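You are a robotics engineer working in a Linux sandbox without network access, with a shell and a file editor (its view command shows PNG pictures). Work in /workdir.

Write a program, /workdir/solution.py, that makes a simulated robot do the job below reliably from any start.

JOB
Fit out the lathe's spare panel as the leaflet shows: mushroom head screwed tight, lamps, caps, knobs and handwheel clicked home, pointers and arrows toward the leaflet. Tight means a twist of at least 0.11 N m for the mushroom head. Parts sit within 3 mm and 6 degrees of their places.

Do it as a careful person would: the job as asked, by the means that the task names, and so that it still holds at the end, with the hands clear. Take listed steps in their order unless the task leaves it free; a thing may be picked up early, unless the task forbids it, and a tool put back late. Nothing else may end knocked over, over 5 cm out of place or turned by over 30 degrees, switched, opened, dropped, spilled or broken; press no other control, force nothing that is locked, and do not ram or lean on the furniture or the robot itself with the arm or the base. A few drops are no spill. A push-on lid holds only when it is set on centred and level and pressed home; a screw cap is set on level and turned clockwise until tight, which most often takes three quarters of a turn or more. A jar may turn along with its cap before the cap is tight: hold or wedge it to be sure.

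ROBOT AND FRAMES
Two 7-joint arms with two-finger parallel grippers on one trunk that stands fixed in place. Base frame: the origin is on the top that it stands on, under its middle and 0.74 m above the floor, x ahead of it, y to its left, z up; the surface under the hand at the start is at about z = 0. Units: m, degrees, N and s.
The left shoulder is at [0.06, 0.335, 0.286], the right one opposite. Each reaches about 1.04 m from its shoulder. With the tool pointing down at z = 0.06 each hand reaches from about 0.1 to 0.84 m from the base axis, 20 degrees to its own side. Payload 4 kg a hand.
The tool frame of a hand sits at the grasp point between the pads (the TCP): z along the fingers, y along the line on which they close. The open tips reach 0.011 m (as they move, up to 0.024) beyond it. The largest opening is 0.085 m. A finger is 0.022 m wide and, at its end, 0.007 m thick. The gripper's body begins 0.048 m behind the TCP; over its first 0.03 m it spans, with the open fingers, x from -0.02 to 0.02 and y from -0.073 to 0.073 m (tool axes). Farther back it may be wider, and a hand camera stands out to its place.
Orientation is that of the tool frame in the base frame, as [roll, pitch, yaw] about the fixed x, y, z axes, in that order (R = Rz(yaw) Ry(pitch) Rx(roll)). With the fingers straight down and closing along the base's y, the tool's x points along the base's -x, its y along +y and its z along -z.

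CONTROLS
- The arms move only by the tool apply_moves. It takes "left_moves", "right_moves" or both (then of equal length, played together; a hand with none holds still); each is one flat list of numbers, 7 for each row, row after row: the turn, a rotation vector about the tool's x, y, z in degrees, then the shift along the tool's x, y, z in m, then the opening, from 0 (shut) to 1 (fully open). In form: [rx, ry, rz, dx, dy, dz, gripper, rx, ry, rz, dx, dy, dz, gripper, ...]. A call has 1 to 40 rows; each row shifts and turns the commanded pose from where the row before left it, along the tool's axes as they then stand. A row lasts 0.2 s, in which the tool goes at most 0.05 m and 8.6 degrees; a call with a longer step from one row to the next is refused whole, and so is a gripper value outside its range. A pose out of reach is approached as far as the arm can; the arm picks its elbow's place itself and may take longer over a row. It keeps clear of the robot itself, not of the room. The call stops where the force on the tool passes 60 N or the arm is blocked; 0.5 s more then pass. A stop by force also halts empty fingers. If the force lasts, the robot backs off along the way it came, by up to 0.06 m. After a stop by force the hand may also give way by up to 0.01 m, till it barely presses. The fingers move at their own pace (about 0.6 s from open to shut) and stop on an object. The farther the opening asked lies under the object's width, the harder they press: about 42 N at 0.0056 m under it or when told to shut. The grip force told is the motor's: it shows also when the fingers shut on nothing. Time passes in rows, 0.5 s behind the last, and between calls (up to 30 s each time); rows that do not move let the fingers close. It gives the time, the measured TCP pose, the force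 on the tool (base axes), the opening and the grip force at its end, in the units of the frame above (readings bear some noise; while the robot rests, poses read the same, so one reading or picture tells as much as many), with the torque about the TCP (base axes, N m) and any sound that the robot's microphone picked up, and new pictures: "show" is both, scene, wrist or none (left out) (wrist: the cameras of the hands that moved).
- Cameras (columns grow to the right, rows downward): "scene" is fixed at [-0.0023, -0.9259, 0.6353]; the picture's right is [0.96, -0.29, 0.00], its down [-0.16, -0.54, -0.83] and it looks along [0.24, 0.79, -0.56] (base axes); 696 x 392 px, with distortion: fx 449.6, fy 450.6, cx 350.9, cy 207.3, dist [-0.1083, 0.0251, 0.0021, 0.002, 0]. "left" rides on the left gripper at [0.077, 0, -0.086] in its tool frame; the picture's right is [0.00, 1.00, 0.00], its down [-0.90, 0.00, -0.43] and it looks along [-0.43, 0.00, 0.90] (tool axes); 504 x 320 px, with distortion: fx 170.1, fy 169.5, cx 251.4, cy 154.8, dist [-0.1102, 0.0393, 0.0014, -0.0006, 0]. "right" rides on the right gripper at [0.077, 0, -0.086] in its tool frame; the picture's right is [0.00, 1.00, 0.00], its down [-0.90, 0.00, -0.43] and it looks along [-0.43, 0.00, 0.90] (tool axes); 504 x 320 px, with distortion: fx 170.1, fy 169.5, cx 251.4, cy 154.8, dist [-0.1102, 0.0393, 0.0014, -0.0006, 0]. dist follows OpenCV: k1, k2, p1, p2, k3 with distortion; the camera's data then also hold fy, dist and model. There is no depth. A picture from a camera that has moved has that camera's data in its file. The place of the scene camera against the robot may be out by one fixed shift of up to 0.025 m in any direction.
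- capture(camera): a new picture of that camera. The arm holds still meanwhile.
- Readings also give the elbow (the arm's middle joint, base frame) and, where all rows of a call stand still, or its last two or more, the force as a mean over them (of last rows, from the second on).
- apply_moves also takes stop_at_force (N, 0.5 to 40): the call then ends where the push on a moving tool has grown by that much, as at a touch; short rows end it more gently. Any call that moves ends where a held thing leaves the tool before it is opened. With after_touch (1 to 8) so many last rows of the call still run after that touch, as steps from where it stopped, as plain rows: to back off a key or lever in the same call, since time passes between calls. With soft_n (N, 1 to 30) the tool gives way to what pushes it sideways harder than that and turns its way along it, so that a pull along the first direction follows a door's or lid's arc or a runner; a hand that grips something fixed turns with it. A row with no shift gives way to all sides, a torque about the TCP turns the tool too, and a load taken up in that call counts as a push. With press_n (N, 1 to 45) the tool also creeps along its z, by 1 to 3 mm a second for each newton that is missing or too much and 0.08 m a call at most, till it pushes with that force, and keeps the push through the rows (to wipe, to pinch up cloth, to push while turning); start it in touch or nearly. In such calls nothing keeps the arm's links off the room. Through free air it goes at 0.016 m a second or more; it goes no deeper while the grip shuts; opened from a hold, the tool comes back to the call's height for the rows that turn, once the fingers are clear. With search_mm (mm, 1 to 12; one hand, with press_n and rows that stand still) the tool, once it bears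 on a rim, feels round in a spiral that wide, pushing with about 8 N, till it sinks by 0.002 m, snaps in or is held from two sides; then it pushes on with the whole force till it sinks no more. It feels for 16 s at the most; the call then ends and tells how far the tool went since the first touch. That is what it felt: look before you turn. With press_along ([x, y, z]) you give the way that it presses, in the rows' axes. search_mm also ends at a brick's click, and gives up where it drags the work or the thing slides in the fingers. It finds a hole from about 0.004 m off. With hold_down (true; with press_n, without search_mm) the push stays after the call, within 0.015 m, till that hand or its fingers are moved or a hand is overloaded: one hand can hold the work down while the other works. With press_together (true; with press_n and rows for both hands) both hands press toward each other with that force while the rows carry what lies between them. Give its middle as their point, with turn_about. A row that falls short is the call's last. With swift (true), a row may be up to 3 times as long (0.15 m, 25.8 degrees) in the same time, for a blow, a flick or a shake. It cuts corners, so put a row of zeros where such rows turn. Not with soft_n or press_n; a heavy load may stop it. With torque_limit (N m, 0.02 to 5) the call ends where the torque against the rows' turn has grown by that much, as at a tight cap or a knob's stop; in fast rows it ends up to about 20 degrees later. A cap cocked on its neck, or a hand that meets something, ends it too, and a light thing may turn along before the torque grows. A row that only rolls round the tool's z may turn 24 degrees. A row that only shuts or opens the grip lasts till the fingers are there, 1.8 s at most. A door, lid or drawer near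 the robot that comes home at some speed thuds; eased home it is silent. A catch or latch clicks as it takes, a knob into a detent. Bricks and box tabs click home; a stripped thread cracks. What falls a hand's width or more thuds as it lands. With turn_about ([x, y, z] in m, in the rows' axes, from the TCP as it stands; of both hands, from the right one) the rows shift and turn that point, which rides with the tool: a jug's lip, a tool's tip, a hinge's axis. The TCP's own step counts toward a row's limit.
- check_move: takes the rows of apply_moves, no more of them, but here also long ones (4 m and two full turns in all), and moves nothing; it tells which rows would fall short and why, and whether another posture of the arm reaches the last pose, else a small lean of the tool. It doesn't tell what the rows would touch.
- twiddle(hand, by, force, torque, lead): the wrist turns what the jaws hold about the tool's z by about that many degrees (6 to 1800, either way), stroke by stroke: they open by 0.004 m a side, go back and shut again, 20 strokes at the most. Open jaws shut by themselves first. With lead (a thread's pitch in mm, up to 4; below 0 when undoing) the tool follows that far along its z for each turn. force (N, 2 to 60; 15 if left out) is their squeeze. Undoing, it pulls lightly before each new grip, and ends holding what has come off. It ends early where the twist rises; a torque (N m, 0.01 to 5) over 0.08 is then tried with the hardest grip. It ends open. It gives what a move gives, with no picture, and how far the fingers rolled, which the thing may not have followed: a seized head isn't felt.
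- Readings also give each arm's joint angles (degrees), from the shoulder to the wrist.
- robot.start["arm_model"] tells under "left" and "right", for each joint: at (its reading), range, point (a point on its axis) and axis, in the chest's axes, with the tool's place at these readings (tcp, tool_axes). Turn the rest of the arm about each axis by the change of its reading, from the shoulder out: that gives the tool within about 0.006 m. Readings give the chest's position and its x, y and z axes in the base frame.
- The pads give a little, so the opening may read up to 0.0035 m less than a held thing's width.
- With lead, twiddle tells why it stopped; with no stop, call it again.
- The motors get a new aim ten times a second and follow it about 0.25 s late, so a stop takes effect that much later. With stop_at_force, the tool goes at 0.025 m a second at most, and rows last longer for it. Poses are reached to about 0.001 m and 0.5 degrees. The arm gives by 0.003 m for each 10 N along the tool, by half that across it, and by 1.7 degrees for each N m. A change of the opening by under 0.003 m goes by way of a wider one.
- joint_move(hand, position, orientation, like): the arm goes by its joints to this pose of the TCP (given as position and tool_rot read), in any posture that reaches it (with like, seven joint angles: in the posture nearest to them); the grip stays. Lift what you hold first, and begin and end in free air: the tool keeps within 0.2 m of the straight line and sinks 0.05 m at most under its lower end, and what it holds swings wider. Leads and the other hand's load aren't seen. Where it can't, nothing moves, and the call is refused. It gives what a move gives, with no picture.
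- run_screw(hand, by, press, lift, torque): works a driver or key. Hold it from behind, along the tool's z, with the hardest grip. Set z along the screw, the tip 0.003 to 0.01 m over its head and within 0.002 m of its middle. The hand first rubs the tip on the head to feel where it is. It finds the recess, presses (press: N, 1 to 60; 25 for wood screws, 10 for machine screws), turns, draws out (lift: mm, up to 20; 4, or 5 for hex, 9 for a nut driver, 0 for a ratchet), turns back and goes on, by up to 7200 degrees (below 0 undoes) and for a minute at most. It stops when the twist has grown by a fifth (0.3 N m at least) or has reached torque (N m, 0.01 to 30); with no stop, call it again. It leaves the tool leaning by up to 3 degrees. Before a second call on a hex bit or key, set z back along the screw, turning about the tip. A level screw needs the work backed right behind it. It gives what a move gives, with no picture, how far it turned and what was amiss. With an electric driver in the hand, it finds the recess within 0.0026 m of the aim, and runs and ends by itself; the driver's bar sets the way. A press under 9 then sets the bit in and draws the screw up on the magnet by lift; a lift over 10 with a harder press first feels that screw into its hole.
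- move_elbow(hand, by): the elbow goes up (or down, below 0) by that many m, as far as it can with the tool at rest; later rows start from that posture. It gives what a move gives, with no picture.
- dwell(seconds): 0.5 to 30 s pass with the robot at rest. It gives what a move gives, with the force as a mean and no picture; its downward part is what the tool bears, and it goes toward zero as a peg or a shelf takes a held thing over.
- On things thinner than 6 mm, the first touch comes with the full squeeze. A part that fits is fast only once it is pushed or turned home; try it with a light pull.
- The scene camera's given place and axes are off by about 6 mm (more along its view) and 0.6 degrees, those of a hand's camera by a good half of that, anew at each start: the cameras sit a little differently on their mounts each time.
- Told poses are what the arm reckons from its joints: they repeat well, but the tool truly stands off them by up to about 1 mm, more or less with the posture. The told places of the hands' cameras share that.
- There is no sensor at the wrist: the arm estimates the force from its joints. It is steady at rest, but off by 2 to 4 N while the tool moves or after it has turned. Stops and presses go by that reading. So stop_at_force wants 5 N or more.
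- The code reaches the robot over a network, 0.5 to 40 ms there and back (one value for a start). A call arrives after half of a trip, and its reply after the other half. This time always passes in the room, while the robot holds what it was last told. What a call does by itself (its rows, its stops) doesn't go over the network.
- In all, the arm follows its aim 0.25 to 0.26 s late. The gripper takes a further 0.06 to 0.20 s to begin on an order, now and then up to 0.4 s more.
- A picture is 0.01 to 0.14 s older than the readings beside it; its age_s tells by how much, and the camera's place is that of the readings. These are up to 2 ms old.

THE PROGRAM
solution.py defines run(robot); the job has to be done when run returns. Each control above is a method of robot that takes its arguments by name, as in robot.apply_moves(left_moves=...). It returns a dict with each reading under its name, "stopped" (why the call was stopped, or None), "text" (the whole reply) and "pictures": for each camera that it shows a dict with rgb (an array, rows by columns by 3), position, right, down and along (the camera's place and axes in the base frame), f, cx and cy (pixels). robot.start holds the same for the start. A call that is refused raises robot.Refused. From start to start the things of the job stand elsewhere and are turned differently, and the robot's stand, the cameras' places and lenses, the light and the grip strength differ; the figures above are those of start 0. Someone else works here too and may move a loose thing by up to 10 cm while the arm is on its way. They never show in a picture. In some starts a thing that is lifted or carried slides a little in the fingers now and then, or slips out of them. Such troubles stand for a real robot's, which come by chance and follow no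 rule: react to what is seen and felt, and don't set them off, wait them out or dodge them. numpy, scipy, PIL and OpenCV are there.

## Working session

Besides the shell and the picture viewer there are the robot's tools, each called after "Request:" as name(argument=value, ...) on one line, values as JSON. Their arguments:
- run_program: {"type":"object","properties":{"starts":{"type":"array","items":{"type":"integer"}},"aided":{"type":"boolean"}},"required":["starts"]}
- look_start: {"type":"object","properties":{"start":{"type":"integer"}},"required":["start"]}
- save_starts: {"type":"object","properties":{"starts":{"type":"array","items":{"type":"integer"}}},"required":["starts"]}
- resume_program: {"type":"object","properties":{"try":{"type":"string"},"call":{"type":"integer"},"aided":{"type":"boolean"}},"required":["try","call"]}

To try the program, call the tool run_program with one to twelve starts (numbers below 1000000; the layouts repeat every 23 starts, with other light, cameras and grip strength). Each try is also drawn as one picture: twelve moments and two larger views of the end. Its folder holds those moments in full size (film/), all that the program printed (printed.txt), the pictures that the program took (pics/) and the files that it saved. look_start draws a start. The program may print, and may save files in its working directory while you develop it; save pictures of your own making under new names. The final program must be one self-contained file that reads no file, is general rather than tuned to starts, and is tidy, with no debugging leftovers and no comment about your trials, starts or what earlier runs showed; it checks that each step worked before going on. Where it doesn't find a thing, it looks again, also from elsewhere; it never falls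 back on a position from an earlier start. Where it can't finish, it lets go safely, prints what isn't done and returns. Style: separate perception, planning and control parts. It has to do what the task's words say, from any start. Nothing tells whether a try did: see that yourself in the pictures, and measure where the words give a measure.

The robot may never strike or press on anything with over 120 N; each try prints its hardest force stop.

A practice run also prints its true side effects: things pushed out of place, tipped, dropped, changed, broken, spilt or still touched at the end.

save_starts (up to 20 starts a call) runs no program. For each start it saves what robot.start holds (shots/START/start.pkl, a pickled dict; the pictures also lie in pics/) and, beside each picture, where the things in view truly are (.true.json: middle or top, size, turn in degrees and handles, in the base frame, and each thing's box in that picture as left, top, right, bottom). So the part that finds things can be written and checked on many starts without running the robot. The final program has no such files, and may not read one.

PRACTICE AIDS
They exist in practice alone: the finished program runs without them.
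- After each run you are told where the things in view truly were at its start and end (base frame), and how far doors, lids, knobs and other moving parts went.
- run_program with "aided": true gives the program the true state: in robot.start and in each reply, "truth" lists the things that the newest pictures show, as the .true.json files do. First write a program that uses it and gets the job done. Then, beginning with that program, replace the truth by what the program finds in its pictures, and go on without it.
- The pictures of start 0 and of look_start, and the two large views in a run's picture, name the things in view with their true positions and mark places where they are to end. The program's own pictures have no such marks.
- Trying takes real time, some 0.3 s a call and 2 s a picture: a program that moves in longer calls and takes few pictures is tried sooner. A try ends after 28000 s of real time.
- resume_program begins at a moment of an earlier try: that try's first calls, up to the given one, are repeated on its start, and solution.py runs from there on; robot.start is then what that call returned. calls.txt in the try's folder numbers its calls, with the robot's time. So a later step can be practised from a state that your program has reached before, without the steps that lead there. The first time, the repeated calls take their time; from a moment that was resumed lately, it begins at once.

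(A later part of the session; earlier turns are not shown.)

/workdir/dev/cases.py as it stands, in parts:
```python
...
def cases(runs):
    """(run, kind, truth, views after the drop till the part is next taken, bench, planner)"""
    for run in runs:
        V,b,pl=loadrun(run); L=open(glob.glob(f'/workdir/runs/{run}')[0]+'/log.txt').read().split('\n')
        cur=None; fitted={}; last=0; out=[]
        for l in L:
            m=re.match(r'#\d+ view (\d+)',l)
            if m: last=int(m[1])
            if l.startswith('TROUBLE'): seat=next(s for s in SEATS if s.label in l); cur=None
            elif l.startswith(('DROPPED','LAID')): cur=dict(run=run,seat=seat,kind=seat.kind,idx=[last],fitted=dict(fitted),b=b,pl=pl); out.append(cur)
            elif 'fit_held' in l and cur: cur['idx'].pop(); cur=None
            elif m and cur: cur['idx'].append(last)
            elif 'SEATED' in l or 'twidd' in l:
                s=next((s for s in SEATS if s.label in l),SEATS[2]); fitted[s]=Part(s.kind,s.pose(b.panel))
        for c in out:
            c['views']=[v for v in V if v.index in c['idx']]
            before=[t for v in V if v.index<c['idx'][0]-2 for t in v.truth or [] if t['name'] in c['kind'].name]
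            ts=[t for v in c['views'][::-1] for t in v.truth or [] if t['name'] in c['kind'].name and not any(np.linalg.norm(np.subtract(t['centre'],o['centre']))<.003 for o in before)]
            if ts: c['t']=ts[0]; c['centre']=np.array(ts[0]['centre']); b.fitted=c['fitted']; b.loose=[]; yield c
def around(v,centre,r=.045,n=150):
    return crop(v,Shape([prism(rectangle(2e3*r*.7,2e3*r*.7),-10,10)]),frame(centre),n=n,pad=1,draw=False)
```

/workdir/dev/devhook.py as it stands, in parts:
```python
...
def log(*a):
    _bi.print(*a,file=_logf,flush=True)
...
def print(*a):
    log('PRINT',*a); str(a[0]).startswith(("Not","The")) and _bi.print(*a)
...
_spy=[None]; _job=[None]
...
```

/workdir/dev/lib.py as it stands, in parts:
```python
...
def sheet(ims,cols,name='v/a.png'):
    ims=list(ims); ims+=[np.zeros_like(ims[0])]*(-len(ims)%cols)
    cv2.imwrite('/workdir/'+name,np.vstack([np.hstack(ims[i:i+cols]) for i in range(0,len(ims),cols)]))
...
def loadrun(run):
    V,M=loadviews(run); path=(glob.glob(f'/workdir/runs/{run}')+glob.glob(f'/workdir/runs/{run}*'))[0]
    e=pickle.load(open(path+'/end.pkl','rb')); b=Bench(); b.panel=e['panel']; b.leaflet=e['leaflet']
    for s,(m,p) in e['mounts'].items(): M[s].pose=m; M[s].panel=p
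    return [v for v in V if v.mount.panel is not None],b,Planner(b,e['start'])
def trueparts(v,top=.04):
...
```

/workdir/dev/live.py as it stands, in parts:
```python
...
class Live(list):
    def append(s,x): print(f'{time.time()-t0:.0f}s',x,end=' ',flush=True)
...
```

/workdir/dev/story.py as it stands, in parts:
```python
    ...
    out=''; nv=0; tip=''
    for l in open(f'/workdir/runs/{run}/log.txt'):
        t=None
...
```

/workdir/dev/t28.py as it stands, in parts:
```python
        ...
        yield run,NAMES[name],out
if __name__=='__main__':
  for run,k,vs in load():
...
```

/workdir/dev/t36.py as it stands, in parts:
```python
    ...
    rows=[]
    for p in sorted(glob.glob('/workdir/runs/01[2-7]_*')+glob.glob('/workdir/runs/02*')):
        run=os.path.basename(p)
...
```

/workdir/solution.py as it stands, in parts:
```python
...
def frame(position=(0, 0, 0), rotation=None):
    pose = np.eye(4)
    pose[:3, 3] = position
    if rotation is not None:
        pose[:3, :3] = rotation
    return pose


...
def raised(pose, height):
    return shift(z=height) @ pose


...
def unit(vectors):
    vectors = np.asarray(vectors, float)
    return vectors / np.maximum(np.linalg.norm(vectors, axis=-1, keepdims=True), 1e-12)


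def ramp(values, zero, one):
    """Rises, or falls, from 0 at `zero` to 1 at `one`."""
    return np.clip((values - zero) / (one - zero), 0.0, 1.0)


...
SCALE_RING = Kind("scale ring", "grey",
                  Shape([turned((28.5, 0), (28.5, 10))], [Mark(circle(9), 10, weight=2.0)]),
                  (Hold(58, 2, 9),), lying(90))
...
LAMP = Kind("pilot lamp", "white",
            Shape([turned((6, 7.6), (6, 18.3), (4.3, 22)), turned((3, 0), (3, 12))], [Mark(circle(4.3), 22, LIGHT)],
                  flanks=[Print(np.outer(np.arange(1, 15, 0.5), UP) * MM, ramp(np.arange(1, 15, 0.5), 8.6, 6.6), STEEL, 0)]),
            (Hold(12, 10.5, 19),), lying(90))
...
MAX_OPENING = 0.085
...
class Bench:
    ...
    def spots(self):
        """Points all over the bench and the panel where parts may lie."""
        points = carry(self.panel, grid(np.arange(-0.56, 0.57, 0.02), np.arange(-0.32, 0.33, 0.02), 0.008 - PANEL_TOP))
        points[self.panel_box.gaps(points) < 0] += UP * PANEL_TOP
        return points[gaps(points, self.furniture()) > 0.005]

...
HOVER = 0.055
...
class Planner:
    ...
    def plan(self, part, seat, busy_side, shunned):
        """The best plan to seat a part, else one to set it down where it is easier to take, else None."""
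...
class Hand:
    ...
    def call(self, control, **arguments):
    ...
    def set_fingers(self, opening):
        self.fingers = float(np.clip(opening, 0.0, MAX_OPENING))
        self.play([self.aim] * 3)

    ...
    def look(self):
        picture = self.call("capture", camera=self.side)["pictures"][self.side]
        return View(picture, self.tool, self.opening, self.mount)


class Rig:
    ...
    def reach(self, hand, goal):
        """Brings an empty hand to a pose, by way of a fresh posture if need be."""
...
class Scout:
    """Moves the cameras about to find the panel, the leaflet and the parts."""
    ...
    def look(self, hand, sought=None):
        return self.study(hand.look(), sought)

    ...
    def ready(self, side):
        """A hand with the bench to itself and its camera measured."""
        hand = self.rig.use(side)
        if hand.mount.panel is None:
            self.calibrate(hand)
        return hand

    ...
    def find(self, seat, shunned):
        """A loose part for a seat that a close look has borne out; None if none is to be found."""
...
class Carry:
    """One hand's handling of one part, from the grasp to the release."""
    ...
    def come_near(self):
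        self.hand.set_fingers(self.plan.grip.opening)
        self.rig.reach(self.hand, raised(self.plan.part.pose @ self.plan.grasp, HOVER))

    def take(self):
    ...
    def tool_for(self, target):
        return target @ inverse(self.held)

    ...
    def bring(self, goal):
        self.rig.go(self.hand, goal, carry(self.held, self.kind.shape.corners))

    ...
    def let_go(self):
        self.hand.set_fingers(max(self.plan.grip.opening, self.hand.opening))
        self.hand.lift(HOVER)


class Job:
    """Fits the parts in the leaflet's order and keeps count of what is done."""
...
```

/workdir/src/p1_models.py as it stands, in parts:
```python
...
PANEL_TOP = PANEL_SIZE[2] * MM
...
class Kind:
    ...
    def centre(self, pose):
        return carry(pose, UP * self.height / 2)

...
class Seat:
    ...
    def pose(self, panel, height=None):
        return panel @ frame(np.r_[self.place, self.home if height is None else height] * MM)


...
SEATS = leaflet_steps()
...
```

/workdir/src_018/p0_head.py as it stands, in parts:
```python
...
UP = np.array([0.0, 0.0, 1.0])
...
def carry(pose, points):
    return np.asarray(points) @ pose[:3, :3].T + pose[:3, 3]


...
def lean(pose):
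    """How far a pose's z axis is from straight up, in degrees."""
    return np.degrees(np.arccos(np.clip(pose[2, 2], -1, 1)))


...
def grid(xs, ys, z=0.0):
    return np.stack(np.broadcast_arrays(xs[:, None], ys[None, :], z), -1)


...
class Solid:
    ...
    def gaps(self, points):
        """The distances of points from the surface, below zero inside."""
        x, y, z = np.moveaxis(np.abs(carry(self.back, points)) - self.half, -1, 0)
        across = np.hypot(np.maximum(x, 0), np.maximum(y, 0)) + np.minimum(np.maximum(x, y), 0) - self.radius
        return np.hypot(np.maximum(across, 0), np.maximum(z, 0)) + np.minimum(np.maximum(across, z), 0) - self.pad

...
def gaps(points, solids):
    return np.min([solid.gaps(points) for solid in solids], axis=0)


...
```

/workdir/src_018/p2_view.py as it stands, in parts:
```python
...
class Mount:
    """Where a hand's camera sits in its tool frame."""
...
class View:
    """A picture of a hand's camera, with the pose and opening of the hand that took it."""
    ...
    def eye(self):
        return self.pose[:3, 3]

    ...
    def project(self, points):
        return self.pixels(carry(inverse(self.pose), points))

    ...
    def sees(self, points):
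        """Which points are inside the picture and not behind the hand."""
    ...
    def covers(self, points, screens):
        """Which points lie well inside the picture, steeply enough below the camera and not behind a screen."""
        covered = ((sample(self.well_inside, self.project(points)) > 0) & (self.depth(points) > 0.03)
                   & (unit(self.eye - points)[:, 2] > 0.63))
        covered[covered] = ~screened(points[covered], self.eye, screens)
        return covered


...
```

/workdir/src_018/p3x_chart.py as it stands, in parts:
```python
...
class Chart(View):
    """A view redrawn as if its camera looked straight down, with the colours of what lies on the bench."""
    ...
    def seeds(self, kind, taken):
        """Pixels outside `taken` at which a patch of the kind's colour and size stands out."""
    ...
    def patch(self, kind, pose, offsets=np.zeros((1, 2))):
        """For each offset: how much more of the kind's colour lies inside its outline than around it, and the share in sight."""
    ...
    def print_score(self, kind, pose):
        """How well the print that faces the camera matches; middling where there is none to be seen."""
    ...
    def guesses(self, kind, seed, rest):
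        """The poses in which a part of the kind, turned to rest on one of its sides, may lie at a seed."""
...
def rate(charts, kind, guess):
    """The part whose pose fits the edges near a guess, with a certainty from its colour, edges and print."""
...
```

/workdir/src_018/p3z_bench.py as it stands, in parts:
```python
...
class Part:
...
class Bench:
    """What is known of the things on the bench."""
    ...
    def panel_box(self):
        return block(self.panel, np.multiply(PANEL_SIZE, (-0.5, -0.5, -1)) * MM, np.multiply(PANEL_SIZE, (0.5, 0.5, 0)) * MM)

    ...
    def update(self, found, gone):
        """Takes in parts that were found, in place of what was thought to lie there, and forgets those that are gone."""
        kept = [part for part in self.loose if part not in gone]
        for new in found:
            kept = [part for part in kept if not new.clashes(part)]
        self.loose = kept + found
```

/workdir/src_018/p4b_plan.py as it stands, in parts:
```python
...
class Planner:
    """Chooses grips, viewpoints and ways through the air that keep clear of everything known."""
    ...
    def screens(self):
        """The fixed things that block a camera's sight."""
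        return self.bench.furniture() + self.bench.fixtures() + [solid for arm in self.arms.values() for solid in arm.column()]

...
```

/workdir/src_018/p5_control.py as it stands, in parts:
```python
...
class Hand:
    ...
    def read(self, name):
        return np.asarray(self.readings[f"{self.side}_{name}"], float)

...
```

View /workdir/v/a.png

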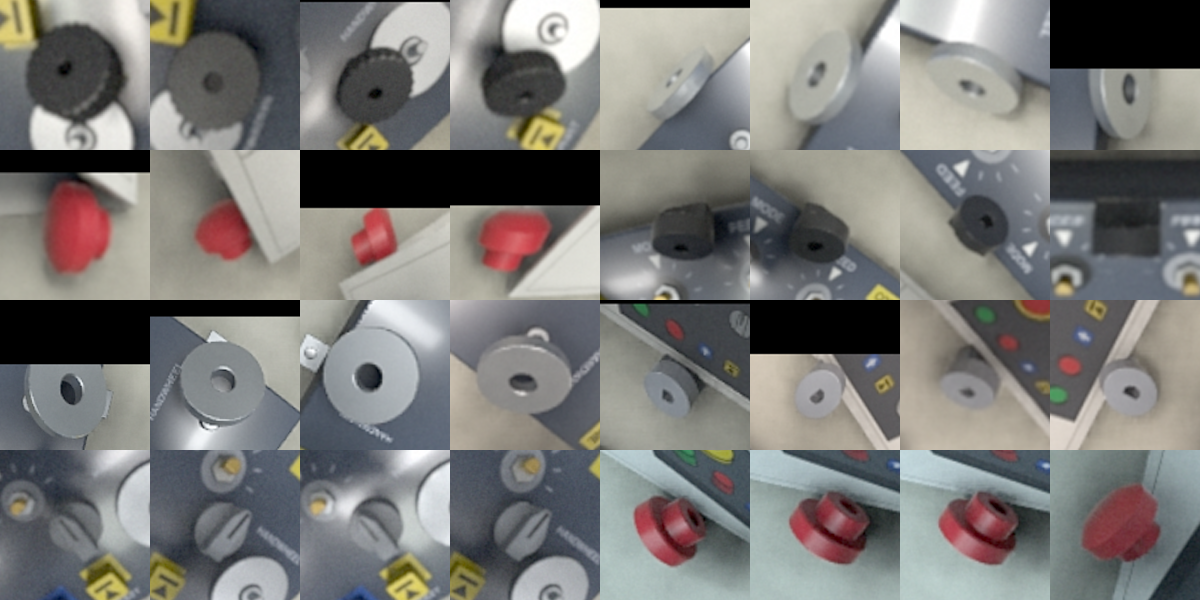

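```bash
cd /workdir && cat > dev/t37.py <<'E'
from dev.cases import *
if not os.path.exists('/tmp/cases.pkl'):
    out=[]
    for c in cases([os.path.basename(p) for p in sorted(glob.glob('/workdir/runs/02*')) if 'TROUBLE' in open(p+'/log.txt').read()]):
        e=pickle.load(open(f"/workdir/runs/{c['run']}/end.pkl",'rb'))
        vs=c['views']; near=sorted((v for v in vs if v.sees(c['centre'][None])[0]),key=lambda v:np.linalg.norm(v.eye-c['centre']))[:8]
        keep=[v for v in vs if v in near or v in vs[:10]]
        out.append((c['run'],c['seat'].label,c['t'],[s.label for s in c['fitted']],e,[(dict(rgb=v.rgb.astype(np.uint8),f=v.focal[0],fy=v.focal[1],cx=v.centre[0]+.5,cy=v.centre[1]+.5,dist=v.distortion),v.tool,v.opening,v.mount.pose,v.index,v.truth) for v in keep]))
    pickle.dump(out,open('/tmp/cases.pkl','wb'))
def load(only=None):
    for n,(run,label,t,fitted,e,vs) in enumerate(pickle.load(open('/tmp/cases.pkl','rb'))):
        if only and n not in only: continue
        b=Bench(); b.panel=e['panel']; b.leaflet=e['leaflet']; b.fitted={s:Part(s.kind,s.pose(b.panel)) for s in SEATS if s.label in fitted}
        V=[]
        for p,tool,op,m,i,tr in vs: v=View(p,tool,op,Mount(m)); v.index=i; v.truth=tr; V.append(v)
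        c=np.array(t['centre'])
        for v in V:
            for p in trueparts(v):
                if np.linalg.norm(p.centre-c)>.02 and p.t['tilt']<5: p.certainty,p.seen_from=2,.1; b.update([p],[])
        yield n,run,next(s for s in SEATS if s.label==label),t,c,V,b,Planner(b,e['start'])
if __name__=='__main__':
    only=[int(a) for a in sys.argv[1:]]
    for n,run,seat,t,c,V,b,pl in load(only):
        kind=seat.kind; sc=pl.screens()
        if not only: print(f"{n}:{run[-3:]} {kind.name[:9]} {t['tilt']}",end='; '); continue
        print(n,run,kind.name,t['tilt'])
        for v in sorted((v for v in V if v.sees(c[None])[0]),key=lambda v:np.linalg.norm(v.eye-c))[:3]:
            ch=Chart(v,b,sc,PANEL_TOP*(c[2]>PANEL_TOP)); px=ch.project(c)
            if not ch.colours: continue
            S=ch.seeds(kind,ch.clear&False); d=[round(np.linalg.norm(s-px)) for s in S]
            R=[rate([ch],kind,g) for rest in (np.eye(4),*kind.tumbles) for g in ch.guesses(kind,px,rest)]
            r=max(R,key=lambda p:p.certainty,default=None)
            print('  ',v.index,'seed',min(d,default=None),r and f'c{r.certainty:.2f} l{lean(r.pose):.0f} {np.ravel(ch.patch(kind,r.pose))} mark {ch.print_score(kind,r.pose):.2f} err{(r.centre-c)*1e3}')
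E
python3 -m dev.t37
```

```text
0:100 scale rin 64; 1:100 mushroom  61; 2:100 pilot lam 0; 3:100 pilot lam 90; 4:100 green but 180; 5:100 jog key c 0; 6:100 reset key 0; 7:100 mode knob 130; 8:103 stop coll 180; 9:103 scale rin 26; 10:103 pilot lam 90; 11:103 green but 0; 12:103 red butto 90; 13:103 jog key c 0; 14:103 reset key 180; 15:103 mode knob 0; 16:103 feed knob 130; 17:107 stop coll 180; 18:107 mushroom  180; 19:107 pilot lam 90; 20:107 green but 0; 21:107 red butto 90; 22:107 reset key 90; 23:107 mode knob 130; 24:107 feed knob 0; 25:107 handwheel 90; 26:107 feed knob 0; 27:108 scale rin 0; 28:108 mushroom  92; 29:108 pilot lam 90; 30:108 red butto 0; 31:108 reset key 0; 32:120 green but 180; 33:120 red butto 180; 34:120 jog key c 0; 35:120 mode knob 90; 36:122 pilot lam 90; 37:122 green but 180; 38:122 jog key c 0; 39:122 reset key 90; 40:122 handwheel 149; 
```

```bash
cd /workdir && python3 -m dev.t37 0 1 7 9 16 24 40; python3 - <<'E'
from dev.t37 import *
ims=[]
for n,run,seat,t,c,V,b,pl in load([8,17]):
    vs=sorted((v for v in V if v.sees(c[None])[0]),key=lambda v:np.linalg.norm(v.eye-c))[:1]
    A,_,_=loadrun(run); c0=next(np.array(t['centre']) for v in A for t in v.truth if t['name']=='stop collar')
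    v0=min((v for v in A if v.index<V[0].index and v.opening>.07 and v.sees(c0[None])[0]),key=lambda v:np.linalg.norm(v.eye-c0))
    ims+=[around(v0,c0,n=220),around(vs[0],c,n=220)]
sheet(ims,4)
E
```

```text
0 020_start100 scale ring 64
   35 seed 21 None
   29 seed 143 None
   64 seed 17 None
1 020_start100 mushroom head 61
   107 seed 3 c1.60 l49 [0.95 0.78] mark 0.35 err[ 1.31 -2.1  -2.06]
   80 seed 0 c1.12 l49 [0.94 0.6 ] mark 0.35 err[-2.77  0.68 -2.06]
   92 seed 1 c0.96 l49 [0.97 0.56] mark 0.35 err[ 1.36  1.   -2.06]
7 020_start100 mode knob 130
   350 seed 26 None
   351 seed 9 None
   352 seed 4 c1.23 l131 [0.69 0.62] mark 0.78 err[ 0.41 -0.88  0.2 ]
9 020_start103 scale ring 26
   33 seed 15 None
   26 seed 4 None
   25 seed 3 c0.98 l0 [0.23 0.72] mark 0.35 err[  0.5    0.45 -12.  ]
16 020_start103 feed knob 130
   228 seed 3 c1.19 l131 [0.97 0.49] mark 0.89 err[-0.39 -0.25  0.01]
   218 seed 8 c0.27 l90 [0.73 0.35] mark 0.35 err[-8.52  5.3   3.99]
   247 seed 5 c0.93 l131 [0.96 0.41] mark 0.87 err[0.36 0.13 0.2 ]
24 020_start107 feed knob 0
   194 seed 40 None
   169 seed 4 c0.92 l90 [0.45 1.  ] mark 0.35 err[2.45 4.9  3.95]
   167 seed 33 None
40 020_start122 handwheel 149
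   118 seed 22 None
   116 seed 14 c0.92 l0 [0.58 0.79] mark 0.36 err[-0.9  17.48  1.5 ]
   121 seed 9 None
```

View /workdir/v/a.png

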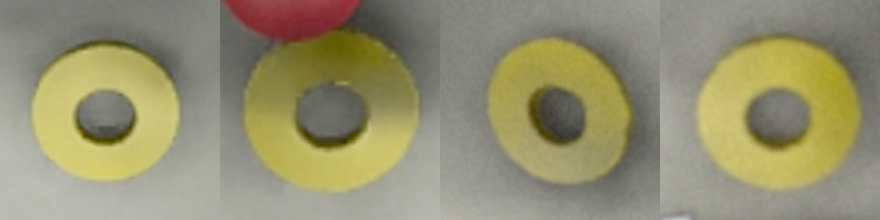

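```bash
cd /workdir && python3 - <<'E'
from dev.lib import *
import re
ims=[]
for run in ['016_start%d'%r for r in (100,101,102,103,105,106,107,109)]+['017_start108','017_start112','017_start113','017_start114']:
    V,b,pl=loadrun(run); L=open(f'runs/{run}/log.txt').read(); n=int(re.findall(r'view (\d+)',L[:L.index('=====')])[-1])
    V=[v for v in V if v.index<=n and v.tool[2,3]<.2]
    P=carry(b.panel,grid(np.arange(-.26,.26,.006),np.arange(-.17,.2,.006),.012-PANEL_TOP)); sh=P.shape[:2]; P=P.reshape(-1,3)
    P[b.panel_box.gaps(P)<0]+=UP*PANEL_TOP; sc=pl.screens()
    cnt=sum((v.covers(P,sc)&(np.linalg.norm(P-v.eye,axis=1)<.32)).astype(int) for v in V).reshape(sh)
    print(len(V),end=' ')
    col=np.array([[0,0,0],[0,0,255],[0,200,255],[0,200,0],[255,255,255]],np.uint8)[np.minimum(cnt,4)]
    col[np.abs(b.panel_box.gaps(P*[1,1,0]+.02*UP)).reshape(sh)<.003]=(255,0,0)
    ims.append(cv2.copyMakeBorder(cv2.resize(np.ascontiguousarray(col.transpose(1,0,2)[::-1]),None,fx=2,fy=2,interpolation=0),2,2,2,2,0,value=(128,128,128)))
sheet(ims,6)
E
```

```text
21 10 19 16 11 18 17 10 17 27 12 9 
```

View /workdir/v/a.png

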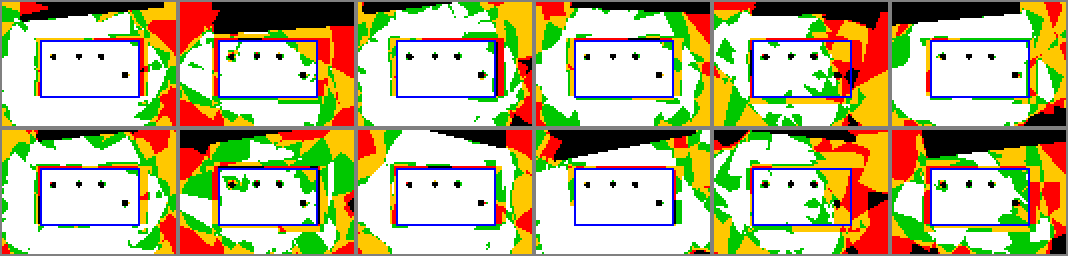

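```bash
cd /workdir && cat > dev/collect.py <<'E'

# ---- practice: let parts fall on or by the panel, and repeat earlier looks ----
_album=[]; _cases=[]; _dropped=[]; _ever=[]
_study=Scout.study
def _study2(self,view,sought=None):
    if view.opening>.08 and sought is None: _album.append((self.rig.busy,view))
    r=_study(self,view,sought); _ever.extend(p for p in self.bench.loose if p not in _ever); return r
Scout.study=_study2
_fill=Job.fill
def _revisit(job,centre,spread,n,used):
    P=job.bench.spots(); sc=job.planner.screens(); w=.002+np.exp(-.5*np.sum(((P-centre)[:,:2]/spread)**2,1)); out=[]
    O=[(s,v,.5*v.covers(P,sc)*ramp(np.linalg.norm(P-v.eye,axis=1),.38,.22)) for s,v in _album if v.index not in used]
    for _ in range(min(n,len(O))):
        O.sort(key=lambda o:w@o[2]/(1+.4*(o[0]!=job.rig.busy))); s,v,c=O.pop(); used.append(v.index)
        with suppress(Setback):
            h=job.scout.ready(s); h.fingers=MAX_OPENING; job.rig.reach(h,v.tool); out.append((v.index,h.look().index)); w*=1-c
    return out
def _fill2(self,seat):
    if seat in _dropped: return False
    rng=np.random.default_rng([int(1e4*abs(_spy[0].start['left_position'][2])),SEATS.index(seat),SEED])
    if rng.random()>{'grey':.9,'white':.3}.get(seat.kind.colour,.3)-.3*(seat.kind is SCALE_RING): return _fill(self,seat)
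    _dropped.append(seat)
    try:
        part=self.scout.find(seat,[]); plan=part and self.planner.plan(part,seat,self.rig.busy,[])
        if not plan or not plan.seat: return True
        self.scout.ready(plan.side); h=Carry(self.bench,self.rig,plan); h.come_near(); self.bench.update([],[part]); h.take()
        for k in range(8):
            a=rng.uniform(0,6.3); d=(h.hand.aim-h.tool_for(plan.target))[:3,3]*[1,1,0]
            with suppress(Setback):
                h.bring(raised(frame(unit(d)*rng.uniform(0,.09)+rng.uniform(0,.03)*np.r_[np.cos(a),np.sin(a),0])@h.tool_for(plan.target),HOVER-.01)); break
            if not h.hand.holding: break
        at=h.pose[:3,3]; h.let_go(); first=h.hand.look().index; used=[]
        pairs=_revisit(self,at,.12,5,used)
        h.hand.call('capture',camera='scene')
        known=[p.centre for p in self.bench.loose+list(self.bench.fitted.values())]
        ts=[t for t in _spy[0].truth if t['name'] in part.kind.name and all(np.linalg.norm(t['centre']-k)>.012 for k in known)]
        if ts: pairs+=_revisit(self,np.array(ts[0]['centre']),.02,2,used)
        pack=lambda ps:[(p.kind.name,p.pose,p.certainty) for p in ps]
        _cases.append(dict(seat=seat.label,at=at,first=first,pairs=pairs,fitted=[s.label for s in self.bench.fitted],loose=pack(self.bench.loose),ever=pack(_ever)))
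        _pk.dump(_cases,open('cases.pkl','wb')); log('DROPPED',seat.label,ts and (ts[0]['centre'],ts[0]['tilt']))
    except Setback as e:
        log('trouble failed',e)
        for hand in self.rig.hands.values():
            if hand.holding: hand.set_fingers(MAX_OPENING)
    return seat.kind is not LAMP
Job.fill=_fill2
E
(cat src/p*.py dev/devhook.py dev/collect.py; echo "SEED=1; LIMIT=2000") > solution.py
```

```text
(no output)
```

Request:
run_program(starts=[101,102,104,105,106,109,110,111,113,114,119,121], aided=true)

```text
start 101: the program ran to its end; ended at 1131 s after 546 calls; force stops 0; side effects: none; picture: runs/022_start101/film.png
truly, at the start (base frame, m): stop collar middle [0.329, 0.335, 0.005], turned 46.0 degrees; scale ring middle [0.385, -0.343, 0.005], turned -141.0 degrees; mushroom head middle [0.174, 0.39, 0.014], turned 80.0 degrees; pilot lamp middle [0.316, 0.447, 0.011], turned -13.0 degrees; button cap middle [0.087, 0.2, 0.015], turned 159.0 degrees; pilot lamp middle [0.287, 0.41, 0.011], turned 31.0 degrees; button cap middle [0.36, 0.256, 0.015], turned -6.0 degrees; mode knob middle [0.124, -0.185, 0.013], turned 115.0 degrees; feed knob middle [0.138, -0.123, 0.013], turned -164.0 degrees; jog key cap middle [0.234, -0.172, 0.008], turned -34.0 degrees; reset key cap middle [0.17, -0.058, 0.008], turned -97.0 degrees; handwheel middle [0.223, -0.288, 0.015], turned 20.0 degrees; leaflet middle [0.51, -0.047, 0.133], turned -88.0 degrees; notebook middle [0.62, 0.5, 0.007], turned -96.0 degrees
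truly, at the end (base frame, m): scale ring middle [0.301, -0.129, 0.056], turned -93.0 degrees; mushroom head middle [0.311, 0.144, 0.059], turned 168.0 degrees; button cap middle [0.25, 0.112, 0.062], turned -120.0 degrees; button cap middle [0.25, 0.056, 0.062], turned -66.0 degrees; mode knob middle [0.376, 0.028, 0.058], turned -91.0 degrees; feed knob middle [0.303, -0.041, 0.058], turned -94.0 degrees; jog key cap middle [0.25, 0.004, 0.056], turned -90.0 degrees; reset key cap middle [0.25, -0.042, 0.056], turned -90.0 degrees; handwheel middle [0.25, -0.263, 0.015], turned -50.0 degrees
The panel is fitted out.

start 102: the program ran to its end; ended at 1010 s after 502 calls; force stops 0; side effects: none; picture: runs/022_start102/film.png
truly, at the start (base frame, m): stop collar middle [0.375, 0.127, 0.005], turned 58.0 degrees; scale ring middle [0.518, -0.369, 0.005], turned 144.0 degrees; mushroom head middle [0.504, 0.265, 0.014], turned 126.0 degrees; button cap middle [0.427, -0.102, 0.015], turned -103.0 degrees; pilot lamp middle [0.423, 0.052, 0.011], turned -34.0 degrees; button cap middle [0.172, -0.039, 0.015], turned 82.0 degrees; mode knob middle [0.078, -0.246, 0.013], turned -95.0 degrees; feed knob middle [0.162, -0.118, 0.013], turned -178.0 degrees; jog key cap middle [0.086, -0.191, 0.008], turned -87.0 degrees; reset key cap middle [0.223, -0.301, 0.008], turned 162.0 degrees; handwheel middle [0.265, -0.372, 0.015], turned -5.0 degrees; leaflet middle [0.583, -0.059, 0.133], turned -84.0 degrees
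truly, at the end (base frame, m): stop collar middle [0.329, 0.008, 0.05], turned 48.0 degrees; scale ring middle [0.275, -0.205, 0.05], turned 174.0 degrees; mushroom head middle [0.439, 0.143, 0.014], turned -176.0 degrees; pilot lamp middle [0.25, -0.044, 0.059], turned 54.0 degrees; button cap middle [0.25, 0.012, 0.062], turned -73.0 degrees; button cap middle [0.165, -0.022, 0.015], turned 64.0 degrees; mode knob middle [0.308, -0.12, 0.058], turned -89.0 degrees; feed knob middle [0.323, -0.177, 0.058], turned 135.0 degrees; jog key cap middle [0.25, -0.096, 0.056], turned -90.0 degrees; reset key cap middle [0.25, -0.142, 0.056], turned -90.0 degrees; handwheel middle [0.313, -0.224, 0.067], turned -86.0 degrees
The panel is fitted out.

start 104: the program ran to its end; ended at 1155 s after 506 calls; force stops 0; side effects: none; picture: runs/022_start104/film.png
truly, at the start (base frame, m): stop collar middle [0.335, 0.346, 0.005], turned 159.0 degrees; scale ring middle [0.126, -0.228, 0.005], turned 151.0 degrees; mushroom head middle [0.071, 0.236, 0.014], turned 45.0 degrees; pilot lamp middle [0.103, 0.094, 0.011], turned -101.0 degrees; button cap middle [0.139, 0.178, 0.015], turned 171.0 degrees; pilot lamp middle [0.411, 0.367, 0.011], turned 58.0 degrees; button cap middle [0.226, 0.192, 0.015], turned -121.0 degrees; mode knob middle [0.373, -0.189, 0.013], turned -20.0 degrees; feed knob middle [0.291, -0.31, 0.013], turned -112.0 degrees; jog key cap middle [0.226, -0.257, 0.008], turned 78.0 degrees; reset key cap middle [0.151, 0.105, 0.008], turned -15.0 degrees; handwheel middle [0.118, -0.103, 0.015], turned 43.0 degrees; notebook middle [0.62, 0.5, 0.007], turned -96.0 degrees; leaflet middle [0.544, 0.103, 0.133], turned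 -83.0 degrees
truly, at the end (base frame, m): stop collar middle [0.329, 0.108, 0.05], turned 119.0 degrees; scale ring middle [0.275, -0.105, 0.05], turned 102.0 degrees; mushroom head middle [0.329, 0.108, 0.073], turned 140.0 degrees; button cap middle [0.25, 0.112, 0.062], turned 171.0 degrees; button cap middle [0.25, 0.056, 0.062], turned -131.0 degrees; mode knob middle [0.331, 0.032, 0.062], turned -90.0 degrees; feed knob middle [0.281, 0.0, 0.058], turned -148.0 degrees; jog key cap middle [0.174, -0.105, 0.008], turned 151.0 degrees; reset key cap middle [0.198, -0.005, 0.008], turned -90.0 degrees; handwheel middle [0.051, -0.046, 0.024], turned -98.0 degrees
The panel is fitted out.

start 105: the program ran to its end; ended at 2181 s after 920 calls; force stops 0; side effects: none; picture: runs/022_start105/film.png
truly, at the start (base frame, m): stop collar middle [0.469, 0.044, 0.005], turned 155.0 degrees; scale ring middle [0.131, -0.199, 0.005], turned -151.0 degrees; mushroom head middle [0.093, 0.05, 0.014], turned 123.0 degrees; pilot lamp middle [0.199, -0.077, 0.011], turned -127.0 degrees; button cap middle [0.373, 0.097, 0.015], turned -74.0 degrees; pilot lamp middle [0.388, 0.009, 0.011], turned -129.0 degrees; button cap middle [0.126, 0.18, 0.015], turned 87.0 degrees; mode knob middle [0.203, -0.482, 0.013], turned -125.0 degrees; feed knob middle [0.141, -0.367, 0.013], turned 154.0 degrees; jog key cap middle [0.239, -0.614, 0.008], turned 138.0 degrees; reset key cap middle [0.397, -0.325, 0.008], turned 13.0 degrees; handwheel middle [0.361, -0.423, 0.015], turned -80.0 degrees; leaflet middle [0.557, -0.264, 0.133], turned -88.0 degrees
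truly, at the end (base frame, m): stop collar middle [0.342, 0.081, 0.005], turned 114.0 degrees; scale ring middle [0.275, -0.304, 0.05], turned -161.0 degrees; mushroom head middle [0.322, -0.016, 0.014], turned 109.0 degrees; button cap middle [0.25, -0.088, 0.062], turned -170.0 degrees; pilot lamp middle [0.495, 0.022, 0.006], turned -14.0 degrees; button cap middle [0.126, 0.18, 0.015], turned 87.0 degrees; mode knob middle [0.287, -0.218, 0.058], turned -103.0 degrees; feed knob middle [0.331, -0.236, 0.062], turned -89.0 degrees; jog key cap middle [0.25, -0.196, 0.056], turned -90.0 degrees; reset key cap middle [0.397, -0.325, 0.008], turned 13.0 degrees; handwheel middle [0.361, -0.423, 0.015], turned -80.0 degrees
^^^^^
  File "solution.py", line 1765, in call
    reply = getattr(self.robot, control)(**arguments)
  File "solution.py", line 2337, in f
    if _tm.time()-_t0>LIMIT: raise RuntimeError('dev time limit')
                             ^^^^^^^^^^^^^^^^^^^^^^^^^^^^^^^^^^^^
RuntimeError: dev time limit

start 106: the program ran to its end; ended at 1236 s after 551 calls; force stops 0; side effects: none; picture: runs/022_start106/film.png
truly, at the start (base frame, m): stop collar middle [0.218, 0.297, 0.005], turned -63.0 degrees; scale ring middle [0.003, -0.216, 0.005], turned 166.0 degrees; mushroom head middle [0.255, 0.113, 0.014], turned 38.0 degrees; pilot lamp middle [0.109, 0.044, 0.011], turned 59.0 degrees; button cap middle [0.231, 0.214, 0.015], turned -78.0 degrees; pilot lamp middle [0.117, 0.078, 0.011], turned 153.0 degrees; button cap middle [0.081, -0.105, 0.015], turned 75.0 degrees; mode knob middle [0.354, -0.495, 0.013], turned -57.0 degrees; feed knob middle [0.104, -0.476, 0.013], turned -94.0 degrees; jog key cap middle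 [0.452, -0.402, 0.008], turned -53.0 degrees; reset key cap middle [0.235, -0.369, 0.008], turned 136.0 degrees; handwheel middle [0.024, -0.427, 0.015], turned -21.0 degrees; leaflet middle [0.488, -0.048, 0.133], turned -85.0 degrees
truly, at the end (base frame, m): stop collar middle [0.279, -0.042, 0.05], turned -93.0 degrees; scale ring middle [0.172, -0.261, 0.05], turned 166.0 degrees; mushroom head middle [0.279, -0.042, 0.073], turned 18.0 degrees; pilot lamp middle [0.27, -0.173, 0.051], turned -53.0 degrees; button cap middle [0.189, -0.005, 0.06], turned -76.0 degrees; pilot lamp middle [0.2, -0.038, 0.059], turned 143.0 degrees; button cap middle [0.081, -0.105, 0.015], turned 75.0 degrees; mode knob middle [0.285, -0.143, 0.062], turned 163.0 degrees; feed knob middle [0.335, -0.439, 0.013], turned 154.0 degrees; jog key cap middle [0.2, -0.146, 0.056], turned -89.0 degrees; reset key cap middle [0.2, -0.192, 0.056], turned -90.0 degrees; handwheel middle [0.229, -0.282, 0.07], turned -96.0 degrees
Not done: HOLD lamp, HOLD cap

start 109: the program ran to its end; ended at 976 s after 444 calls; force stops 0; side effects: none; picture: runs/022_start109/film.png
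truly, at the start (base frame, m): stop collar middle [0.067, 0.141, 0.005], turned -12.0 degrees; scale ring middle [0.157, -0.324, 0.005], turned 86.0 degrees; mushroom head middle [0.115, 0.224, 0.014], turned 75.0 degrees; pilot lamp middle [0.348, 0.164, 0.011], turned -50.0 degrees; button cap middle [0.134, -0.039, 0.015], turned -96.0 degrees; pilot lamp middle [0.257, 0.39, 0.011], turned 95.0 degrees; button cap middle [0.292, 0.224, 0.015], turned -145.0 degrees; mode knob middle [0.512, -0.249, 0.013], turned 29.0 degrees; feed knob middle [0.091, -0.181, 0.013], turned 121.0 degrees; jog key cap middle [0.203, -0.23, 0.008], turned 145.0 degrees; reset key cap middle [0.183, 0.017, 0.008], turned 109.0 degrees; handwheel middle [0.376, -0.325, 0.015], turned 86.0 degrees; leaflet middle [0.57, 0.077, 0.133], turned -82.0 degrees; notebook middle [0.62, 0.5, 0.007], turned -96.0 degrees
truly, at the end (base frame, m): stop collar middle [0.329, 0.108, 0.05], turned -91.0 degrees; scale ring middle [0.275, -0.104, 0.05], turned 17.0 degrees; mushroom head middle [0.329, 0.108, 0.073], turned 127.0 degrees; pilot lamp middle [0.332, 0.069, 0.051], turned 92.0 degrees; button cap middle [0.25, 0.112, 0.062], turned -75.0 degrees; button cap middle [0.292, 0.224, 0.015], turned -145.0 degrees; mode knob middle [0.331, 0.032, 0.062], turned -90.0 degrees; feed knob middle [0.331, -0.036, 0.062], turned -90.0 degrees; jog key cap middle [0.25, 0.004, 0.056], turned -90.0 degrees; reset key cap middle [0.166, 0.005, 0.008], turned -96.0 degrees; handwheel middle [0.289, -0.25, 0.015], turned -116.0 degrees
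Not done: HOLD lamp, HOLD cap

start 110: the program ran to its end; ended at 1022 s after 471 calls; force stops 0; side effects: none; picture: runs/022_start110/film.png
truly, at the start (base frame, m): stop collar middle [0.305, 0.231, 0.005], turned -68.0 degrees; scale ring middle [0.474, -0.288, 0.005], turned 27.0 degrees; mushroom head middle [-0.012, 0.182, 0.014], turned 53.0 degrees; pilot lamp middle [0.233, 0.21, 0.011], turned -24.0 degrees; button cap middle [0.062, 0.191, 0.015], turned -162.0 degrees; button cap middle [0.279, 0.364, 0.015], turned -100.0 degrees; mode knob middle [0.318, 0.052, 0.013], turned 13.0 degrees; feed knob middle [0.324, -0.091, 0.013], turned 49.0 degrees; jog key cap middle [0.244, -0.389, 0.008], turned -87.0 degrees; reset key cap middle [0.16, -0.238, 0.008], turned 19.0 degrees; handwheel middle [0.161, -0.349, 0.015], turned 11.0 degrees; leaflet middle [0.476, -0.003, 0.133], turned -94.0 degrees; notebook middle [0.52, 0.5, 0.007], turned -96.0 degrees
truly, at the end (base frame, m): stop collar middle [0.229, 0.108, 0.05], turned -68.0 degrees; scale ring middle [0.258, -0.194, 0.005], turned -142.0 degrees; mushroom head middle [0.229, 0.108, 0.073], turned 4.0 degrees; button cap middle [0.15, 0.112, 0.062], turned -173.0 degrees; button cap middle [0.15, 0.056, 0.062], turned -91.0 degrees; mode knob middle [0.313, 0.07, 0.017], turned 70.0 degrees; feed knob middle [0.26, -0.132, 0.062], turned -86.0 degrees; jog key cap middle [0.15, 0.004, 0.056], turned -90.0 degrees; reset key cap middle [0.15, -0.042, 0.056], turned -90.0 degrees; handwheel middle [0.204, -0.214, 0.024], turned -161.0 degrees
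The panel is fitted out.

start 111: the program ran to its end; ended at 885 s after 460 calls; force stops 0; side effects: none; picture: runs/022_start111/film.png
truly, at the start (base frame, m): stop collar middle [0.12, 0.202, 0.005], turned 29.0 degrees; scale ring middle [0.284, -0.638, 0.005], turned 171.0 degrees; mushroom head middle [0.449, 0.18, 0.014], turned -147.0 degrees; pilot lamp middle [0.35, 0.225, 0.011], turned -114.0 degrees; button cap middle [0.173, -0.243, 0.015], turned 151.0 degrees; pilot lamp middle [0.184, -0.051, 0.011], turned -104.0 degrees; button cap middle [0.324, 0.03, 0.015], turned 29.0 degrees; mode knob middle [0.157, -0.399, 0.013], turned -35.0 degrees; feed knob middle [0.421, -0.506, 0.013], turned -7.0 degrees; jog key cap middle [0.141, -0.317, 0.008], turned -57.0 degrees; reset key cap middle [0.112, -0.264, 0.008], turned 131.0 degrees; handwheel middle [0.349, -0.425, 0.015], turned -128.0 degrees; leaflet middle [0.555, -0.132, 0.133], turned -104.0 degrees; notebook middle [0.62, 0.3, 0.007], turned -96.0 degrees
truly, at the end (base frame, m): stop collar middle [0.329, -0.092, 0.05], turned 19.0 degrees; scale ring middle [0.275, -0.305, 0.05], turned -129.0 degrees; mushroom head middle [0.274, 0.149, 0.018], turned -1.0 degrees; button cap middle [0.25, -0.088, 0.062], turned 152.0 degrees; button cap middle [0.25, -0.144, 0.062], turned -14.0 degrees; mode knob middle [0.309, -0.198, 0.058], turned -90.0 degrees; feed knob middle [0.347, -0.282, 0.058], turned -94.0 degrees; jog key cap middle [0.25, -0.196, 0.056], turned -90.0 degrees; reset key cap middle [0.25, -0.242, 0.056], turned -90.0 degrees; handwheel middle [0.275, -0.305, 0.072], turned -90.0 degrees
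The panel is fitted out.

start 113: the program ran to its end; ended at 884 s after 465 calls; force stops 0; side effects: none; picture: runs/022_start113/film.png
truly, at the start (base frame, m): stop collar middle [0.357, 0.228, 0.005], turned -175.0 degrees; scale ring middle [0.134, -0.449, 0.005], turned 151.0 degrees; mushroom head middle [0.126, 0.023, 0.014], turned 68.0 degrees; pilot lamp middle [0.558, 0.127, 0.011], turned 38.0 degrees; button cap middle [0.213, -0.006, 0.015], turned -173.0 degrees; pilot lamp middle [0.429, 0.161, 0.011], turned 89.0 degrees; button cap middle [0.357, -0.009, 0.015], turned -111.0 degrees; mode knob middle [0.407, -0.316, 0.013], turned -156.0 degrees; feed knob middle [0.381, -0.586, 0.013], turned -153.0 degrees; jog key cap middle [0.16, -0.146, 0.008], turned 73.0 degrees; reset key cap middle [0.157, -0.279, 0.008], turned -98.0 degrees; handwheel middle [0.213, -0.554, 0.015], turned 169.0 degrees; leaflet middle [0.58, -0.153, 0.133], turned -97.0 degrees; notebook middle [0.62, 0.3, 0.007], turned -96.0 degrees
truly, at the end (base frame, m): stop collar middle [0.329, -0.092, 0.05], turned 165.0 degrees; scale ring middle [0.259, -0.341, 0.05], turned -141.0 degrees; mushroom head middle [0.196, 0.007, 0.014], turned 9.0 degrees; button cap middle [0.25, -0.088, 0.062], turned -139.0 degrees; button cap middle [0.25, -0.144, 0.062], turned -121.0 degrees; mode knob middle [0.359, -0.203, 0.058], turned -90.0 degrees; feed knob middle [0.342, -0.313, 0.058], turned -95.0 degrees; jog key cap middle [0.25, -0.196, 0.056], turned -90.0 degrees; reset key cap middle [0.25, -0.242, 0.056], turned -90.0 degrees; handwheel middle [0.275, -0.305, 0.072], turned -89.0 degrees; spring pusher middle [0.21, 0.99, 0.026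], turned -90.0 degrees
The panel is fitted out.

start 114: the program ran to its end; ended at 1046 s after 513 calls; force stops 0; side effects: none; picture: runs/022_start114/film.png
truly, at the start (base frame, m): stop collar middle [0.017, 0.206, 0.005], turned -175.0 degrees; scale ring middle [0.079, -0.145, 0.005], turned -122.0 degrees; mushroom head middle [0.31, 0.328, 0.014], turned -45.0 degrees; pilot lamp middle [0.332, 0.108, 0.011], turned 84.0 degrees; button cap middle [0.433, 0.224, 0.015], turned -41.0 degrees; button cap middle [0.141, 0.165, 0.015], turned -72.0 degrees; mode knob middle [0.176, -0.226, 0.013], turned -116.0 degrees; feed knob middle [0.258, -0.33, 0.013], turned -133.0 degrees; jog key cap middle [0.287, -0.276, 0.008], turned 163.0 degrees; reset key cap middle [0.39, -0.457, 0.008], turned -12.0 degrees; handwheel middle [0.294, -0.405, 0.015], turned -49.0 degrees; leaflet middle [0.484, -0.094, 0.133], turned -84.0 degrees; notebook middle [0.57, 0.45, 0.007], turned -96.0 degrees
truly, at the end (base frame, m): stop collar middle [0.279, 0.058, 0.05], turned 95.0 degrees; scale ring middle [0.191, -0.152, 0.056], turned -101.0 degrees; mushroom head middle [0.465, 0.36, 0.018], turned 62.0 degrees; button cap middle [0.2, 0.006, 0.062], turned -82.0 degrees; mode knob middle [0.274, -0.059, 0.058], turned -86.0 degrees; feed knob middle [0.247, -0.117, 0.058], turned 30.0 degrees; jog key cap middle [0.2, -0.046, 0.056], turned -90.0 degrees; reset key cap middle [0.2, -0.092, 0.056], turned -90.0 degrees; handwheel middle [0.269, -0.313, 0.015], turned -172.0 degrees
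Not done: START lamp, START cap

start 119: the program ran to its end; ended at 1219 s after 543 calls; force stops 0; side effects: none; picture: runs/022_start119/film.png
truly, at the start (base frame, m): stop collar middle [0.105, 0.216, 0.005], turned -71.0 degrees; scale ring middle [0.172, -0.254, 0.005], turned 82.0 degrees; mushroom head middle [0.277, 0.194, 0.014], turned -156.0 degrees; pilot lamp middle [0.35, 0.308, 0.011], turned -86.0 degrees; button cap middle [0.14, 0.055, 0.015], turned -96.0 degrees; pilot lamp middle [0.393, 0.158, 0.011], turned 20.0 degrees; button cap middle [0.381, 0.243, 0.015], turned 86.0 degrees; mode knob middle [0.332, -0.368, 0.013], turned 101.0 degrees; feed knob middle [0.111, -0.403, 0.013], turned -164.0 degrees; jog key cap middle [0.397, -0.296, 0.008], turned -60.0 degrees; reset key cap middle [0.235, -0.344, 0.008], turned 132.0 degrees; handwheel middle [0.435, -0.513, 0.015], turned -117.0 degrees; leaflet middle [0.541, -0.075, 0.133], turned -91.0 degrees; notebook middle [0.62, 0.4, 0.007], turned -96.0 degrees
truly, at the end (base frame, m): stop collar middle [0.329, 0.008, 0.05], turned -21.0 degrees; scale ring middle [0.262, -0.261, 0.029], turned 168.0 degrees; mushroom head middle [0.329, 0.008, 0.073], turned -134.0 degrees; button cap middle [0.14, 0.055, 0.015], turned -96.0 degrees; pilot lamp middle [0.257, 0.155, 0.006], turned 2.0 degrees; button cap middle [0.25, -0.044, 0.062], turned 46.0 degrees; mode knob middle [0.282, -0.169, 0.058], turned 31.0 degrees; feed knob middle [0.31, -0.162, 0.064], turned -86.0 degrees; jog key cap middle [0.25, -0.096, 0.056], turned -90.0 degrees; reset key cap middle [0.247, -0.182, 0.053], turned -88.0 degrees; handwheel middle [0.299, -0.612, 0.024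], turned -95.0 degrees
Not done: START lamp, START cap

start 121: the program ran to its end; ended at 1319 s after 616 calls; force stops 0; side effects: none; picture: runs/022_start121/film.png
truly, at the start (base frame, m): stop collar middle [0.134, 0.192, 0.005], turned -171.0 degrees; scale ring middle [0.163, -0.149, 0.005], turned 96.0 degrees; mushroom head middle [0.156, -0.034, 0.014], turned 145.0 degrees; pilot lamp middle [0.263, 0.093, 0.011], turned -51.0 degrees; button cap middle [0.345, 0.326, 0.015], turned -103.0 degrees; pilot lamp middle [0.195, 0.035, 0.011], turned 134.0 degrees; button cap middle [0.4, 0.218, 0.015], turned 76.0 degrees; mode knob middle [0.418, -0.336, 0.013], turned -153.0 degrees; feed knob middle [0.245, -0.317, 0.013], turned 98.0 degrees; jog key cap middle [0.378, -0.43, 0.008], turned 132.0 degrees; reset key cap middle [0.164, -0.359, 0.008], turned 5.0 degrees; handwheel middle [0.178, -0.247, 0.015], turned 160.0 degrees; leaflet middle [0.581, -0.093, 0.133], turned -83.0 degrees; notebook middle [0.62, 0.4, 0.007], turned -96.0 degrees
truly, at the end (base frame, m): stop collar middle [0.33, 0.008, 0.05], turned 179.0 degrees; scale ring middle [0.275, -0.204, 0.05], turned 55.0 degrees; mushroom head middle [0.329, 0.008, 0.073], turned 175.0 degrees; pilot lamp middle [0.457, -0.499, 0.011], turned -70.0 degrees; button cap middle [0.345, 0.326, 0.015], turned -103.0 degrees; button cap middle [0.25, -0.044, 0.062], turned 36.0 degrees; mode knob middle [0.352, -0.09, 0.058], turned -90.0 degrees; feed knob middle [0.415, -0.107, 0.017], turned 127.0 degrees; jog key cap middle [0.25, -0.096, 0.056], turned -90.0 degrees; reset key cap middle [0.198, -0.161, 0.011], turned -83.0 degrees; handwheel middle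 [0.006, -0.25, 0.024], turned -115.0 degrees
Not done: START lamp, START cap
```

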